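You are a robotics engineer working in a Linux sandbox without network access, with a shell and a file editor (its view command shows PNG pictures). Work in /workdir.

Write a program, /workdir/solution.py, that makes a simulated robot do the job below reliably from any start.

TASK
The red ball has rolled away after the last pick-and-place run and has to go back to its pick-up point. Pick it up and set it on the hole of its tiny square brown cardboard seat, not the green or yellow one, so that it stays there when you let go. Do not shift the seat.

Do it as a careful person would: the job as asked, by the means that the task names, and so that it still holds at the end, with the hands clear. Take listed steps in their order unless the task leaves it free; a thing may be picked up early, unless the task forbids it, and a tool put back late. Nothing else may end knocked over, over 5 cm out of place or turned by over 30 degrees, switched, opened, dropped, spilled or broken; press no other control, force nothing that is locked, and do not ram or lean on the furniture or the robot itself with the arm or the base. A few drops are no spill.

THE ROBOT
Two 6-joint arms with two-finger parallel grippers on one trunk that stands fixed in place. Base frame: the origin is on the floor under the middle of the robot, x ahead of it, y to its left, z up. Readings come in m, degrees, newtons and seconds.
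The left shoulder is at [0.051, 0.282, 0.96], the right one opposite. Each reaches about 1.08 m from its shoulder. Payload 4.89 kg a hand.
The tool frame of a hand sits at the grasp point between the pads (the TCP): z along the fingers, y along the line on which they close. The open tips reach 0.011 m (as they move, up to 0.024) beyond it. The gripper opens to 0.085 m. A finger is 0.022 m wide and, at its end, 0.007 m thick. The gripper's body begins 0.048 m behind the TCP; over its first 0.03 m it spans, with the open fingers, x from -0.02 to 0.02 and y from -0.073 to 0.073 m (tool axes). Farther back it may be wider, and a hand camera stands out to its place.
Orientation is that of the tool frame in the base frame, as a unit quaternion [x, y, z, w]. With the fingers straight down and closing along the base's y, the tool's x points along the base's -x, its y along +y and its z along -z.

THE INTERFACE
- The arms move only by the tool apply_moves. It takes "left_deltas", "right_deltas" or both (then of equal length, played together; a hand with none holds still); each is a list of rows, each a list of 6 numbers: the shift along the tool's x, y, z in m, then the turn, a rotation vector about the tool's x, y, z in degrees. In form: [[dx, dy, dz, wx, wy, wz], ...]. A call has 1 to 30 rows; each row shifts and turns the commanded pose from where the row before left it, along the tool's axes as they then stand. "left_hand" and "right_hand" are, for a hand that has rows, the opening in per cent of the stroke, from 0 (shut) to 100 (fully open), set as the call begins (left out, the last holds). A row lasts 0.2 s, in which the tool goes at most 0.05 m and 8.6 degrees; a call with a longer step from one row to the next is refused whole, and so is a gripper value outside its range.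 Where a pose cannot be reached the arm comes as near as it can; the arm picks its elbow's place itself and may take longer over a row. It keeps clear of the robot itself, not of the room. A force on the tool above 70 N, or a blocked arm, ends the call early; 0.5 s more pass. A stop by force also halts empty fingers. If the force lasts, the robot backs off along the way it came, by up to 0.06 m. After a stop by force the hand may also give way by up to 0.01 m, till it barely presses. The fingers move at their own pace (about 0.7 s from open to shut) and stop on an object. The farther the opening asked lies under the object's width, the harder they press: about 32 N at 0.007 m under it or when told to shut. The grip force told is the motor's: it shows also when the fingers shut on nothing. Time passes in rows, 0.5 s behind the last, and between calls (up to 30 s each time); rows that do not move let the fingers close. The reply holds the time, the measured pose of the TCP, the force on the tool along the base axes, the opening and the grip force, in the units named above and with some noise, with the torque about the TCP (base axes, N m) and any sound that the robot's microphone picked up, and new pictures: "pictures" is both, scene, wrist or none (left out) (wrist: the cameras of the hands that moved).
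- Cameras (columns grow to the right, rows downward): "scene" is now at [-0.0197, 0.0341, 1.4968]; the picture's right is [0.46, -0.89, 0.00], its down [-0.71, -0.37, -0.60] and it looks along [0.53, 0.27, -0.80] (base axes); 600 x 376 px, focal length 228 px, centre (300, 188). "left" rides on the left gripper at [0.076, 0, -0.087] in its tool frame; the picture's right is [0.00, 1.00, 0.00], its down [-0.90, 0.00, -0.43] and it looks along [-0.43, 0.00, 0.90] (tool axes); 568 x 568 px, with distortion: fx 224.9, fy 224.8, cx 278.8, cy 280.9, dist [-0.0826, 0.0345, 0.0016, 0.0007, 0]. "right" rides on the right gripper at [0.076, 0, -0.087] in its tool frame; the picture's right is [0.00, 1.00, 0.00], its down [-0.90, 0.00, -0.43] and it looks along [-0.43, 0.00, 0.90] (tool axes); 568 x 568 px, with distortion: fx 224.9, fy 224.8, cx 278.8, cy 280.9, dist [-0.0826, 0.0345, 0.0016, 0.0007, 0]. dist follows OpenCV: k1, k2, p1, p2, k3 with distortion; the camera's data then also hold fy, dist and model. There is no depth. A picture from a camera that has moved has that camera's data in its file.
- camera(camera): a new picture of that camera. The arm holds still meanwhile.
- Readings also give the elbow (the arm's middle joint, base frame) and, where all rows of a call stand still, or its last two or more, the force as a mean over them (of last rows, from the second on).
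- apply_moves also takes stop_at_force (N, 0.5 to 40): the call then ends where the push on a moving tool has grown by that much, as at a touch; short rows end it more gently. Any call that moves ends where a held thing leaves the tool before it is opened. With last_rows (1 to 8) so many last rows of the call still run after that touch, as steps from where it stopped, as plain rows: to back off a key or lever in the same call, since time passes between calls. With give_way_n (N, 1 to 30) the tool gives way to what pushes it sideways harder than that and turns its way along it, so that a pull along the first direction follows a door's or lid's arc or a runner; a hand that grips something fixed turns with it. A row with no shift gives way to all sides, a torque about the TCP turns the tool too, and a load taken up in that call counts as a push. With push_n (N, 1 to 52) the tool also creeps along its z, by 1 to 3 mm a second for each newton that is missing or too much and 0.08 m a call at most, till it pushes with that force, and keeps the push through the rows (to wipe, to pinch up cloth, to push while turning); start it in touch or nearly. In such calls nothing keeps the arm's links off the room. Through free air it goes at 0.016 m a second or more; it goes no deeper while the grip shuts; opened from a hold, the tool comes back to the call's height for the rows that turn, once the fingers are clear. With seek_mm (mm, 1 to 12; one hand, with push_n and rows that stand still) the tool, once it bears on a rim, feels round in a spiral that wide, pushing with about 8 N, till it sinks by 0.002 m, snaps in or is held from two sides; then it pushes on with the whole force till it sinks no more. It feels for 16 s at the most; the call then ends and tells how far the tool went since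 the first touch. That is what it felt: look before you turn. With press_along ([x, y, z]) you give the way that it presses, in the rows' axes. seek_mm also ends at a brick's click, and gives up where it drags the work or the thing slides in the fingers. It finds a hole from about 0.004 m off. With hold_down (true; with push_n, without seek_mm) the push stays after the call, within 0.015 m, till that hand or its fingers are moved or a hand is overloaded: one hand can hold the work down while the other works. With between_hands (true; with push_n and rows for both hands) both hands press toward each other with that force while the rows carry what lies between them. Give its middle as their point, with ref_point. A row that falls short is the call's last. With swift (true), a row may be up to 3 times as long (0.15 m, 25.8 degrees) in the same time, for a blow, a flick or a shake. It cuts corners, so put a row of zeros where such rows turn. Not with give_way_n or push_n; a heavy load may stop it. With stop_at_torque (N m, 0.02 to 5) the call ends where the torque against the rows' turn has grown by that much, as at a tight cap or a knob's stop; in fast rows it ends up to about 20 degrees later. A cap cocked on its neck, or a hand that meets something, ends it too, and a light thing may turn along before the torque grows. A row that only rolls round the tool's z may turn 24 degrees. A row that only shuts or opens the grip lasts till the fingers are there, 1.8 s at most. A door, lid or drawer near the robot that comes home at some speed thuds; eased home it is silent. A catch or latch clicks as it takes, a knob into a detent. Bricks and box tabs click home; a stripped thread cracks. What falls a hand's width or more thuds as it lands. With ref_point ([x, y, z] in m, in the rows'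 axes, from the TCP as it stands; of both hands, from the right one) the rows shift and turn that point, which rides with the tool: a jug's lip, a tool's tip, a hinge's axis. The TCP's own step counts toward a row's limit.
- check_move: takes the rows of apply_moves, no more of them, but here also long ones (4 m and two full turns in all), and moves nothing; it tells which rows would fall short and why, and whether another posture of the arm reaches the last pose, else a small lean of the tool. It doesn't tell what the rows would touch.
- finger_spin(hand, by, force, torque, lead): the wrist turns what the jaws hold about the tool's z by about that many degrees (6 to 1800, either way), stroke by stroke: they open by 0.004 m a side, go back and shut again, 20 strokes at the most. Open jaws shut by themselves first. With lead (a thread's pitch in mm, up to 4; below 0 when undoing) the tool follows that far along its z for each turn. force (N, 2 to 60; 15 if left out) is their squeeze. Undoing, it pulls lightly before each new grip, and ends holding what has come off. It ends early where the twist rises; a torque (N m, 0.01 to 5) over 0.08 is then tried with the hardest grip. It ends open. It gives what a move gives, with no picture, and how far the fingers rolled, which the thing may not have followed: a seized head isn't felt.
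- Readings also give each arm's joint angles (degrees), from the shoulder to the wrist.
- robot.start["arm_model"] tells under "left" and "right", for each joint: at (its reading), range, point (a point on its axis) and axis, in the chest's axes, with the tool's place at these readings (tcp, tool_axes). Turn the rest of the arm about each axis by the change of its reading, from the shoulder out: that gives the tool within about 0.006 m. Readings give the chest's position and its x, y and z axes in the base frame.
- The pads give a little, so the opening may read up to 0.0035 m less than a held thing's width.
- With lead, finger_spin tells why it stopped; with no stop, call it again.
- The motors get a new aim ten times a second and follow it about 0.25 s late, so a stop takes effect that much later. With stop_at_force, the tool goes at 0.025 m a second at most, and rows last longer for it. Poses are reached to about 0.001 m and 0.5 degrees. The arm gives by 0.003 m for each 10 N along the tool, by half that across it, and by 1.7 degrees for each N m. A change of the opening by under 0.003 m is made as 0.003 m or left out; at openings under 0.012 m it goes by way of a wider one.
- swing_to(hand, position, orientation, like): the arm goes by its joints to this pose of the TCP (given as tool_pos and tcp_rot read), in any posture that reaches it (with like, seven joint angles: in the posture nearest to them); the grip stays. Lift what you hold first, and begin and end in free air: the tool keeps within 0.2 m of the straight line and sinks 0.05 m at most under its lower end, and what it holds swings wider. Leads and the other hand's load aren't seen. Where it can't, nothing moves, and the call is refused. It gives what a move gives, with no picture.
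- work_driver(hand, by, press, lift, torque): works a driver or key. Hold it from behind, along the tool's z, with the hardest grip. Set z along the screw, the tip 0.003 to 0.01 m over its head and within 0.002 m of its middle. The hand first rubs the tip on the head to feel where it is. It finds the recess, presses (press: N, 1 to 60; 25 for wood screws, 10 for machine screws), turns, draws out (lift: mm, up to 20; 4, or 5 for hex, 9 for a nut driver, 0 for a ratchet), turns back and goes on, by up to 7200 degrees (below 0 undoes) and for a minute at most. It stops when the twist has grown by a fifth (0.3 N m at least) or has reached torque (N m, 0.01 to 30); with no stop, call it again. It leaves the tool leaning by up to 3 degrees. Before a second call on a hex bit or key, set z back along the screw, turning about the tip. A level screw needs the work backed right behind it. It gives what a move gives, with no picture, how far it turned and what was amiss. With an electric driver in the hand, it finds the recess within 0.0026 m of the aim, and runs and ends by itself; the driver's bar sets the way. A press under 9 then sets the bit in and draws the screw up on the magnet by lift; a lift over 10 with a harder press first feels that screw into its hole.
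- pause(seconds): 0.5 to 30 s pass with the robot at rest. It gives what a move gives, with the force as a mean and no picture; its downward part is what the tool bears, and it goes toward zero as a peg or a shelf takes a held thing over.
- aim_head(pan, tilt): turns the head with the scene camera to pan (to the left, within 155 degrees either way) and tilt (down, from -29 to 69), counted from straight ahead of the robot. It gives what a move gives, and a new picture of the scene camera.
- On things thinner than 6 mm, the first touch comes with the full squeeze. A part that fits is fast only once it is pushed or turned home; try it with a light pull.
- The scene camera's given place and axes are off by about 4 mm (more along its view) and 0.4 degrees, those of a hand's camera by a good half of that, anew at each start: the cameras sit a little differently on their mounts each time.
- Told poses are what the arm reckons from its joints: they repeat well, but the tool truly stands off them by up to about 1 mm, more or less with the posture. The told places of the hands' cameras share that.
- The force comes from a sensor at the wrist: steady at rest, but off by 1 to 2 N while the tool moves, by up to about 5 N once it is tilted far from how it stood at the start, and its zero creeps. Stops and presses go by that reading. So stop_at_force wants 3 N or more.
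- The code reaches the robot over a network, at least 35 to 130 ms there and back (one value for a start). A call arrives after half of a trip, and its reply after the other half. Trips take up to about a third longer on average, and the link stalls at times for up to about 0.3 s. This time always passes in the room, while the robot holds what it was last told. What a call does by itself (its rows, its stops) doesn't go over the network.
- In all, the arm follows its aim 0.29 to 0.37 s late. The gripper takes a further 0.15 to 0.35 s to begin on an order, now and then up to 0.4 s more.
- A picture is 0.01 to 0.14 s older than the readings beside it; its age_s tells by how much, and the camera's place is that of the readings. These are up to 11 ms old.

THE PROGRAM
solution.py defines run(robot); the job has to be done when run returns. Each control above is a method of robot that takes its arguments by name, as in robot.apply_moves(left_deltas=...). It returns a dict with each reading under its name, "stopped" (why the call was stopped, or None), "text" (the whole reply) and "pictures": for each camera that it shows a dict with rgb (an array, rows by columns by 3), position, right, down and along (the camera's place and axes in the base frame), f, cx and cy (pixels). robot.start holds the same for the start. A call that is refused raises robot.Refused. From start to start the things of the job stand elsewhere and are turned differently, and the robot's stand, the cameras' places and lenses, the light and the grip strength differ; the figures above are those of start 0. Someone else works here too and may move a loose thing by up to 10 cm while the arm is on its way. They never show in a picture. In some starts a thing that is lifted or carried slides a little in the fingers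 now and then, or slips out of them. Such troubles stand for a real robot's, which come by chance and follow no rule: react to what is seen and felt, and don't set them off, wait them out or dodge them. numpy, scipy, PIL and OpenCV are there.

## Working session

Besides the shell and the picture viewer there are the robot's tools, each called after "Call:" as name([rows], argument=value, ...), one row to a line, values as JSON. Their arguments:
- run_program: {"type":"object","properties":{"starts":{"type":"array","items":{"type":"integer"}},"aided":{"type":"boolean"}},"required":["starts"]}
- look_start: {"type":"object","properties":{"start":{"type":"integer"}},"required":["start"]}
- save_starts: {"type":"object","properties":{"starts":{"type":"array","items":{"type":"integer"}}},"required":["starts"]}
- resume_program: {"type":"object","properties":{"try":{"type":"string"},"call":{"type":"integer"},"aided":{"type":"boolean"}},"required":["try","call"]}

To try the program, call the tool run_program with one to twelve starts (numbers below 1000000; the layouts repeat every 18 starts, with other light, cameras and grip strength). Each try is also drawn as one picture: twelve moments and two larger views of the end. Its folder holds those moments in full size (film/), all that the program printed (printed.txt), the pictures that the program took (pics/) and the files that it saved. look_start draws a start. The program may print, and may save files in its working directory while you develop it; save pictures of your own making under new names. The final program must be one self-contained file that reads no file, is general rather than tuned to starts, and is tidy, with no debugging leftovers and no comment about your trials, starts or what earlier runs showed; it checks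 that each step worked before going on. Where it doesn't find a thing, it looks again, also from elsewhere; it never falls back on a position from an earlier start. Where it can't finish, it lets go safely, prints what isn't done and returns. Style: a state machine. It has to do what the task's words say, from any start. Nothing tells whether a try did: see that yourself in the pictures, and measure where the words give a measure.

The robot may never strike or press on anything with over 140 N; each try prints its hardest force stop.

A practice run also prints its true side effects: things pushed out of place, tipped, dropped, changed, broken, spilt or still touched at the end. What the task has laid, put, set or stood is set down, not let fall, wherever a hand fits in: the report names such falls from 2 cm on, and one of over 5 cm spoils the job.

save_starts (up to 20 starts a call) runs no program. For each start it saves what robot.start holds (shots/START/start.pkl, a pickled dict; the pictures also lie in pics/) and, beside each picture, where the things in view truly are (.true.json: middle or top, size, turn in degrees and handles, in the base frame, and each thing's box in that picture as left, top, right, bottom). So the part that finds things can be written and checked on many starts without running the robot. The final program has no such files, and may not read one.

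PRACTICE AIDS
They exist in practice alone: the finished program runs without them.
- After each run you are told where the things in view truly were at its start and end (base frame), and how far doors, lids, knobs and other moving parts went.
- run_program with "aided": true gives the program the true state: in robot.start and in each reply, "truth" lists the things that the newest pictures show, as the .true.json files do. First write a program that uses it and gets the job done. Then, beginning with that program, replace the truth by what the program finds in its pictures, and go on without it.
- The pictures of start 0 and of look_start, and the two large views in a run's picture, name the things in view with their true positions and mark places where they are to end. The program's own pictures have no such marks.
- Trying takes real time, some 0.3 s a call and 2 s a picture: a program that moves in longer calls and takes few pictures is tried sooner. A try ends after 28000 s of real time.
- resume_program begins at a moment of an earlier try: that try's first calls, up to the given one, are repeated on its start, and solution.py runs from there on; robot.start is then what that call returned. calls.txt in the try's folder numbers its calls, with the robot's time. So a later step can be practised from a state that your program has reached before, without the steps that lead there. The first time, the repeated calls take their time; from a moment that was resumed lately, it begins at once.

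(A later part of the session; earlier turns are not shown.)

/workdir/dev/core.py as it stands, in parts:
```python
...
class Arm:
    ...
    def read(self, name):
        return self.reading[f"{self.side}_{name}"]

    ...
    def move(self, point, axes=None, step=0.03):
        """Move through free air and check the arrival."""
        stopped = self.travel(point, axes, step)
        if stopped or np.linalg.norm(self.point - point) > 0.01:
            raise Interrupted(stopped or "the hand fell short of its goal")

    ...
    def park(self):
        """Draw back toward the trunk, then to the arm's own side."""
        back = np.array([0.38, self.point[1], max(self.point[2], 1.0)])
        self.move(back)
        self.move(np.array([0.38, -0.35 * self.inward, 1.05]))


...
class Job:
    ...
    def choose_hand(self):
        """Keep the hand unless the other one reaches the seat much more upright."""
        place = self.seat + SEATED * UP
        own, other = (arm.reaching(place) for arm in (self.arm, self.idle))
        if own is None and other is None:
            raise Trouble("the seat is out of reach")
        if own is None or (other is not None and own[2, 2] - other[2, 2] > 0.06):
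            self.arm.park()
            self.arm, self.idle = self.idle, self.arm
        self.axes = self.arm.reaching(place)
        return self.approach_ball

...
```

View /workdir/runs/005_start0/film.png

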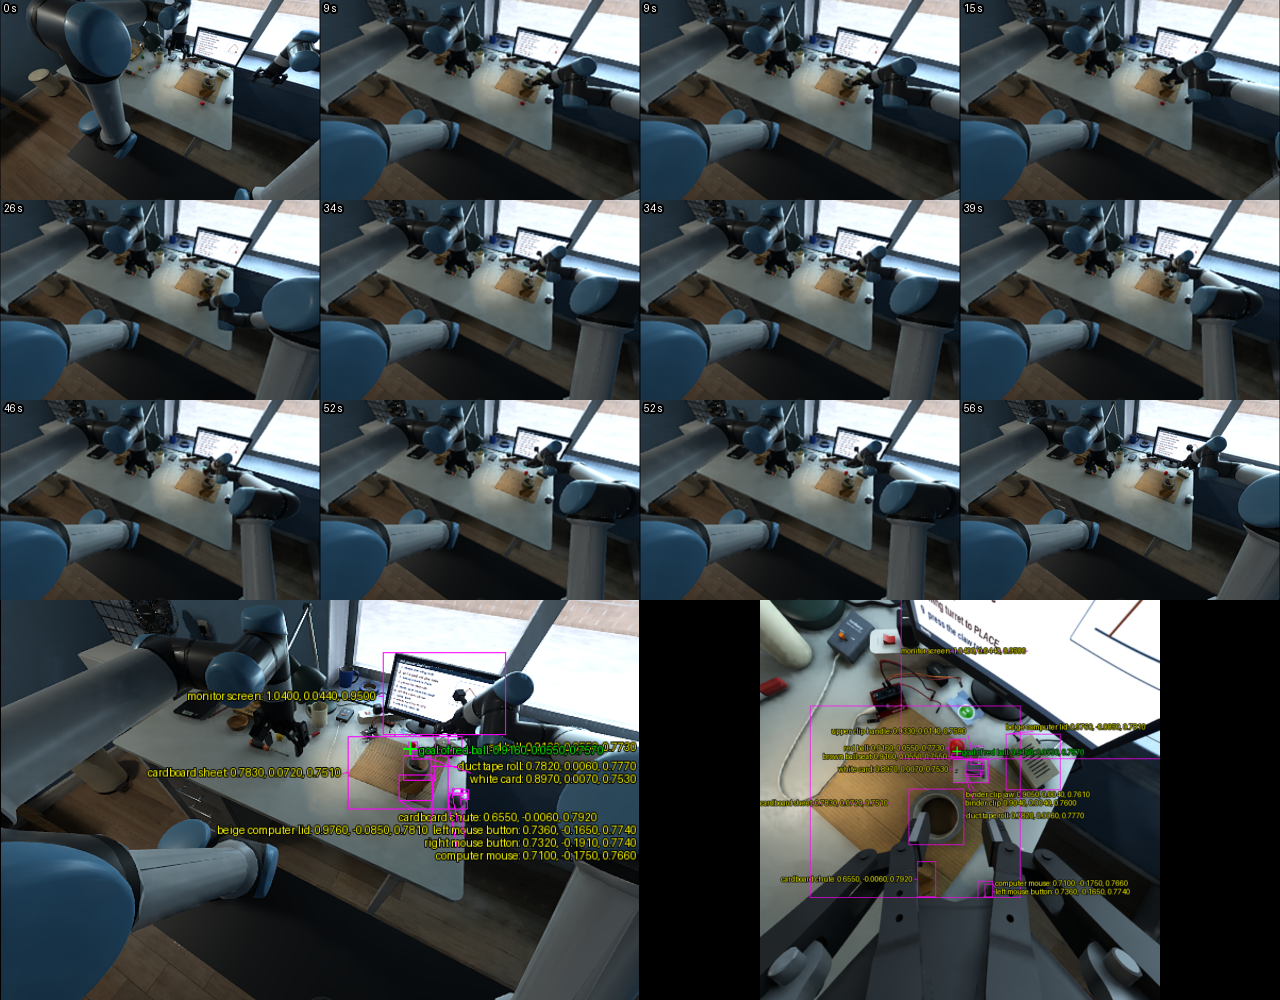

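View /workdir/runs/005_start2/film.png

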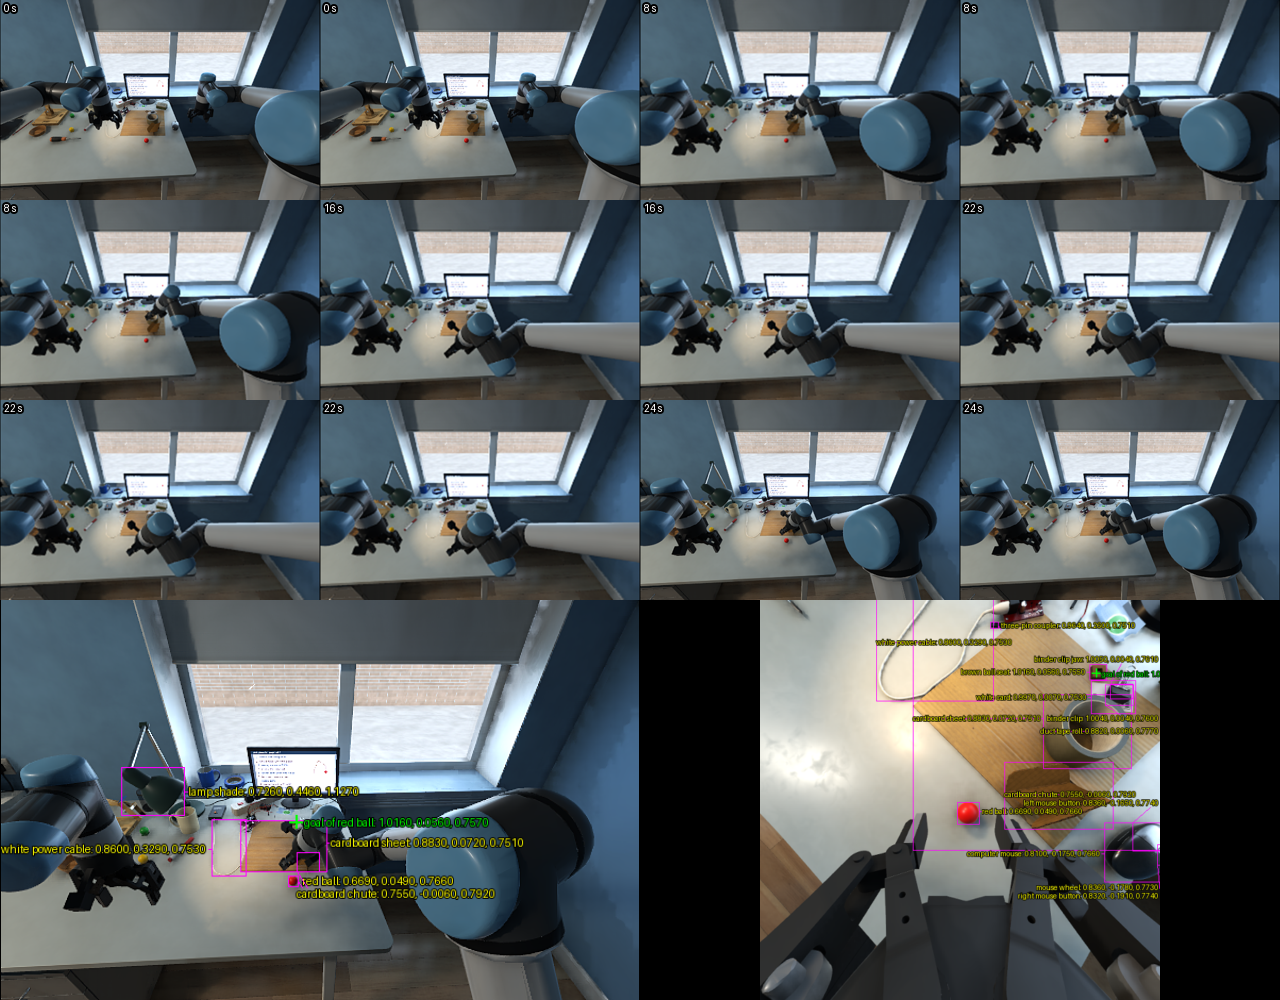

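```bash
cd /workdir && cat runs/005_start3/dbg.txt; ls runs/005_start3/pics; cat dev/aided1.py | head -150
```

```text
  ball_in (.,.) -> [ 0.7147 -0.1581  0.7775] 
  travel [0.38   0.1069 1.    ] None 0.0300 -> None l at [0.3798 0.1071 0.9999] F[0.2, -0.1, -0.4] w0.0852 t2.4 
  travel [0.38 0.35 1.05] None 0.0300 -> None l at [0.3791 0.3501 1.0508] F[0.0, 0.1, -0.3] w0.0852 t5.0 
  spot_ball  -> spot_seat 
  travel [ 0.7447 -0.1981  0.961 ] <(3, 3)> 0.0300 -> None r at [ 0.7443 -0.1981  0.961 ] F[0.4, 0.7, 0.6] w0.0852 t10.1 
  travel [ 0.7447 -0.1181  0.961 ] <(3, 3)> 0.0300 -> None r at [ 0.7446 -0.1179  0.9609] F[0.3, 0.0, 0.6] w0.0852 t11.5 
  ball_in (.,.) -> [ 0.7167 -0.1526  0.7677] 
  find_seat [ 0.955  -0.1932  0.7572] 0.3500 -> [ 1.0653 -0.0956  0.7572] 
  spot_seat  -> choose_hand 
  choose_hand  -> approach_ball 
  set_fingers 0.0560 -> None r at [ 0.7445 -0.118   0.9609] F[0.5, 0.0, 0.7] w0.0564 t16.7 
  travel [ 0.6967 -0.1526  0.8762] <(3, 3)> 0.0300 -> None r at [ 0.6972 -0.1525  0.8763] F[1.1, 0.9, 1.2] w0.0564 t18.2 
  ball_near [ 0.7167 -0.1526  0.7677] 0.2000 -> [ 0.7171 -0.1528  0.767 ] 
  approach_ball  -> grasp 
  travel [ 0.7171 -0.1528  0.812 ] <(3, 3)> 0.0150 -> None r at [ 0.7165 -0.1535  0.8115] F[1.0, 0.4, 0.9] w0.0559 t20.2 
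  ball_near [ 0.7171 -0.1528  0.767 ] 0.0060 -> [ 0.7172 -0.1522  0.768 ] 
  travel [ 0.7172 -0.1522  0.78  ] <(3, 3)> 0.0150 -> None r at [ 0.7167 -0.1521  0.7803] F[0.6, 0.7, 1.1] w0.0564 t21.7 
  ball_near [ 0.7172 -0.1522  0.768 ] 0.0060 -> [ 0.7173 -0.1526  0.7679] 
  travel [ 0.7173 -0.1526  0.7479] <(3, 3)> 0.0008 -> stopped in row 29 (right hand): the force on the tool changed by as mu r at [ 0.7167 -0.1525  0.76  ] F[0.7, 0.4, 1.8] w0.0564 t28.3 
  travel [ 0.7173 -0.1526  0.767 ] <(3, 3)> 0.0040 -> None r at [ 0.7177 -0.1526  0.7668] F[1.0, 0.3, 0.6] w0.0564 t29.4 
  ball_near [ 0.7173 -0.1526  0.767 ] 0.0050 -> [ 0.7178 -0.1526  0.7674] 
  set_fingers 0 -> None r at [ 0.7177 -0.1526  0.767 ] F[0.7, 0.3, 0.9] w0.0329 t31.9 
  grasp  -> carry 
  travel [ 0.6901 -0.1674  0.8662] None 0.0150 -> None r at [ 0.6898 -0.1671  0.866 ] F[0.5, 0.8, 0.8] w0.0329 t34.1 
  travel [ 0.9922 -0.128   0.8662] <(3, 3)> 0.0200 -> None r at [ 0.993  -0.1285  0.8654] F[0.7, 1.2, 1.1] w0.0329 t38.0 
  carry  -> aim 
  travel [ 1.0069 -0.0996  0.8322] <(3, 3)> 0.0150 -> None r at [ 1.0069 -0.1001  0.8322] F[0.1, 0.2, 1.0] w0.0329 t39.7 
  find_seat [ 1.0653 -0.0956  0.7572] 0.0400 -> [ 1.0648 -0.0948  0.7572] 
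  fit_hole [ 1.0648 -0.0948  0.7572] -> [ 1.0675 -0.0948  0.7572] 
  travel [ 1.0231 -0.1362  0.8322] <(3, 3)> 0.0150 -> None r at [ 1.0227 -0.1363  0.8332] F[0.7, 0.7, 0.4] w0.0329 t41.4 
  find_seat [ 1.0653 -0.0956  0.7572] 0.0400 -> [ 1.0648 -0.0948  0.7572] 
  fit_hole [ 1.0648 -0.0948  0.7572] -> [ 1.0668 -0.094   0.7572] 
  triangulate ([ 1.0675 -0.0948  0.7572],[ 1.0668 -0.094   0.7572]) -> ([ 1.0658 -0.095   0.7622],0.0001) 
  aim  -> set_down 
  travel [ 1.0658 -0.095   0.796 ] <(3, 3)> 0.0120 -> None r at [ 1.066  -0.0943  0.7955] F[0.3, 0.8, 0.8] w0.0329 t43.5 
  ball_near [ 1.066  -0.0943  0.7955] 0.0250 -> [ 1.0656 -0.0947  0.7977] 
  travel [ 1.0662 -0.0947  0.7847] <(3, 3)> 0.0120 -> None r at [ 1.066  -0.095   0.7852] F[0.2, 0.9, 1.2] w0.0329 t44.8 
  ball_near [ 1.066  -0.095   0.7852] 0.0250 -> [ 1.0657 -0.0957  0.7868] 
  travel [ 1.066  -0.0943  0.7684] <(3, 3)> 0.0005 -> stopped in row 28 (right hand): the force on the tool changed by as mu r at [ 1.0667 -0.0946  0.7737] F[1.3, 1.2, 2.7] w0.0329 t51.2 
  ball_near [ 1.0667 -0.0946  0.7737] 0.0250 -> [ 1.0664 -0.095   0.7755] 
  set_down  -> release 
  set_fingers 0.0440 -> None r at [ 1.0666 -0.0946  0.7737] F[0.9, 1.1, 1.5] w0.0439 t53.2 
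  travel [ 1.0574 -0.0986  0.8087] <(3, 3)> 0.0070 -> None r at [ 1.0574 -0.0992  0.8085] F[0.8, 0.9, 0.7] w0.0439 t55.1 
  release  -> verify 
  ball_near [ 1.0658 -0.095   0.778 ] 0.0030 -> [ 1.0661 -0.0947  0.7743] 
  travel [ 1.0408 -0.1066  0.8662] None 0.0150 -> None r at [ 1.0409 -0.1066  0.8661] F[0.7, 0.8, 0.5] w0.0439 t57.1 
  ball_near [ 1.0658 -0.095   0.778 ] 0.0040 -> [ 1.0664 -0.0949  0.7737] 
  travel [ 0.9286 -0.1558  0.9512] None 0.0300 -> None r at [ 0.929  -0.1562  0.9514] F[0.5, 1.2, 0.1] w0.0439 t61.2 
  verify  -> None 
000_left.json
000_left.png
000_right.json
000_right.png
000_scene.json
000_scene.png
001_right.json
001_right.png
002_left.json
002_left.png
007_right.json
007_right.png
009_right.json
009_right.png
013_right.json
013_right.png
015_right.json
015_right.png
017_right.json
017_right.png
022_right.json
022_right.png
029_right.json
029_right.png
031_right.json
031_right.png
033_right.json
033_right.png
036_right.json
036_right.png
039_right.json
039_right.png
042_right.json
042_right.png
046_right.json
046_right.png
import numpy as np, pickle
from scipy.spatial.transform import Rotation as Rot
_f=open('dbg.txt','w')
_p=print
def print(*a): _p(*a,file=_f,flush=True)
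np.set_printoptions(precision=4,suppress=True,linewidth=200)
def orient(tilt,az,roll):
    R0=np.diag([-1.,1,-1])
    return Rot.from_euler('z',az,degrees=True).as_matrix()@Rot.from_euler('y',-tilt,degrees=True).as_matrix()@R0@Rot.from_euler('z',roll,degrees=True).as_matrix()
G=np.array([-0.002,0,0.0145])
class H:
    def __init__(s,robot,hand):
        s.r=robot;s.h=hand;s.last=robot.start;s.ang=np.zeros(3)
    def pose(s):
        R=Rot.from_quat(s.last[s.h+'_tcp_rot']).as_matrix()
        return np.array(s.last[s.h+'_tool_pos'])+R@G,R
    def go(s,p,ang=None,step=0.03,**kw):
        ang=s.ang if ang is None else np.array(ang,float)
        p0,R0=s.pose(); p=np.array(p)
        n=int(max(1,np.ceil(np.linalg.norm(p-p0)/step),np.ceil(np.abs(ang-s.ang).sum()/7.5)))
        rows=[];pc,Rc=p0-R0@G,R0
        for i in range(1,n+1):
            Rn=orient(*(s.ang+(ang-s.ang)*i/n)); pn=p0+(p-p0)*i/n-Rn@G
            rows.append([*(Rc.T@(pn-pc)),*Rot.from_matrix(Rc.T@Rn).as_rotvec(degrees=True)]);pc,Rc=pn,Rn
        for i in range(0,n,30):
            s.last=s.r.apply_moves(**{s.h+'_deltas':[[float(x) for x in r] for r in rows[i:i+30]]},**kw)
            if s.last['stopped']: break
        s.ang=ang
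        p1,R1=s.pose()
        print(s.h,'at',p1,'err',(p1-p).round(4),s.last['stopped'],'F',s.last[s.h+'_force'],'w',s.last[s.h+'_width'],s.last[s.h+'_gripper_force'],'t',s.last['time_s'],s.last.get('sound',''))
    def grip(s,pc):
        s.last=s.r.apply_moves(**{s.h+'_deltas':[[0]*6]*2,s.h+'_hand':pc}); print('grip',s.last[s.h+'_width'],s.last[s.h+'_gripper_force'],s.last[s.h+'_force'],s.last['time_s'])
def run(robot):
    T={t['name']:t for t in robot.start['truth']}
    seat=np.array(T['brown ball seat']['top']); ball=np.array(T['red ball']['centre'])
    hand='right' if seat[1]<0.02 else 'left'; sg=1 if hand=='right' else -1
    A=H(robot,hand);B=H(robot,'left' if sg>0 else 'right')
    p,_=B.pose(); B.go([0.36,p[1],p[2]]); B.go([0.36,sg*0.35,1.05])
    def ang(p,t=38 ): return [t,np.degrees(np.arctan2(p[1]+sg*0.42,p[0]-0.06))+sg*6,sg*180]
    log=[]
    def shot(tag):
        r=robot.camera(camera=hand); log.append((tag,r,A.last))
        T={t['name']:t for t in r['truth']}
        if 'red ball' in T: ball[:]=T['red ball']['centre']
        p,R=A.pose()
        print('   shot',tag,'ball',T.get('red ball',{}).get('centre'),'in hand',R.T@(ball-p),'seat',T.get('brown ball seat',{}).get('top',T.get('brown ball seat',{}).get('centre')))
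    tl=38 if np.hypot(seat[0]-.06,seat[1]+sg*.42)<1.04 else 40
    a=ang(seat,tl)
    A.go([seat[0]-0.3,seat[1]-0.06,0.96],a);shot('survey')
    A.go([seat[0]-0.3,seat[1]+0.02,0.96],a);shot('survey')
    A.go([seat[0]-0.18,seat[1]+0.02,0.96],a);shot('survey')
    A.go([seat[0]-0.18,seat[1]-0.06,0.96],a);shot('survey')
    for k in range(3):
        a=ang(ball,tl)
        A.go([ball[0]-0.03,ball[1],0.88],a,**{hand+'_hand':70});shot('ball high')
        A.go([ball[0]-0.01,ball[1],0.81],a);shot('ball low')
        A.go(ball+[0,0,0.0005],a,step=0.012);shot('ball at')
        if np.linalg.norm(A.pose()[0]-ball)>0.005: continue
        A.grip(0);shot('gripped')
        A.go(ball+[-0.01,0,0.02],a,step=0.01);shot('lifted')
        A.go([ball[0]-0.01,ball[1],0.865],a);shot('high')
        a=ang(seat,tl)
        A.go([seat[0]-0.04,seat[1],0.865],a);shot('carried')
        if A.last[hand+'_width']<0.02 or A.last['stopped']:
            print(A.last['text']); robot.pause(seconds=3); A.go([seat[0]-0.25,seat[1],0.96],a,**{hand+'_hand':70}); shot('lost'); continue
        A.go([seat[0]-0.04,seat[1],0.81],a);shot('near')
        A.go([seat[0]-0.03,seat[1],0.79],a);shot('near')
        off=ball-A.pose()[0]
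        A.go(seat+[0,0,0.0157+0.005]-off,a,step=0.01);shot('over')
        A.go(seat+[0,0,0.0157-0.004]-off,a,step=0.0005,stop_at_force=3);shot('touch')
        print(A.last['text'])
        A.grip(55);shot('open')
        A.go(A.pose()[0]+[-0.015,0,0.04],a,step=0.01);shot('clear')
        A.go(A.pose()[0]+[-0.06,0,0.07],a);shot('end')
        break
    pickle.dump(log,open('log.pkl','wb'))
```

```bash
cd /workdir && python - <<'E'
s=open('dev/core.py').read()
s=s.replace('''            self.arm.park()
            self.arm, self.idle''','''            self.arm.move(self.arm.chain.grip, self.arm.chain.axes)
            self.arm.park()
            self.arm, self.idle''')
open('dev/core.py','w').write(s)
E
cat dev/core.py dev/tail.py > solution.py
```

```text
(no output)
```

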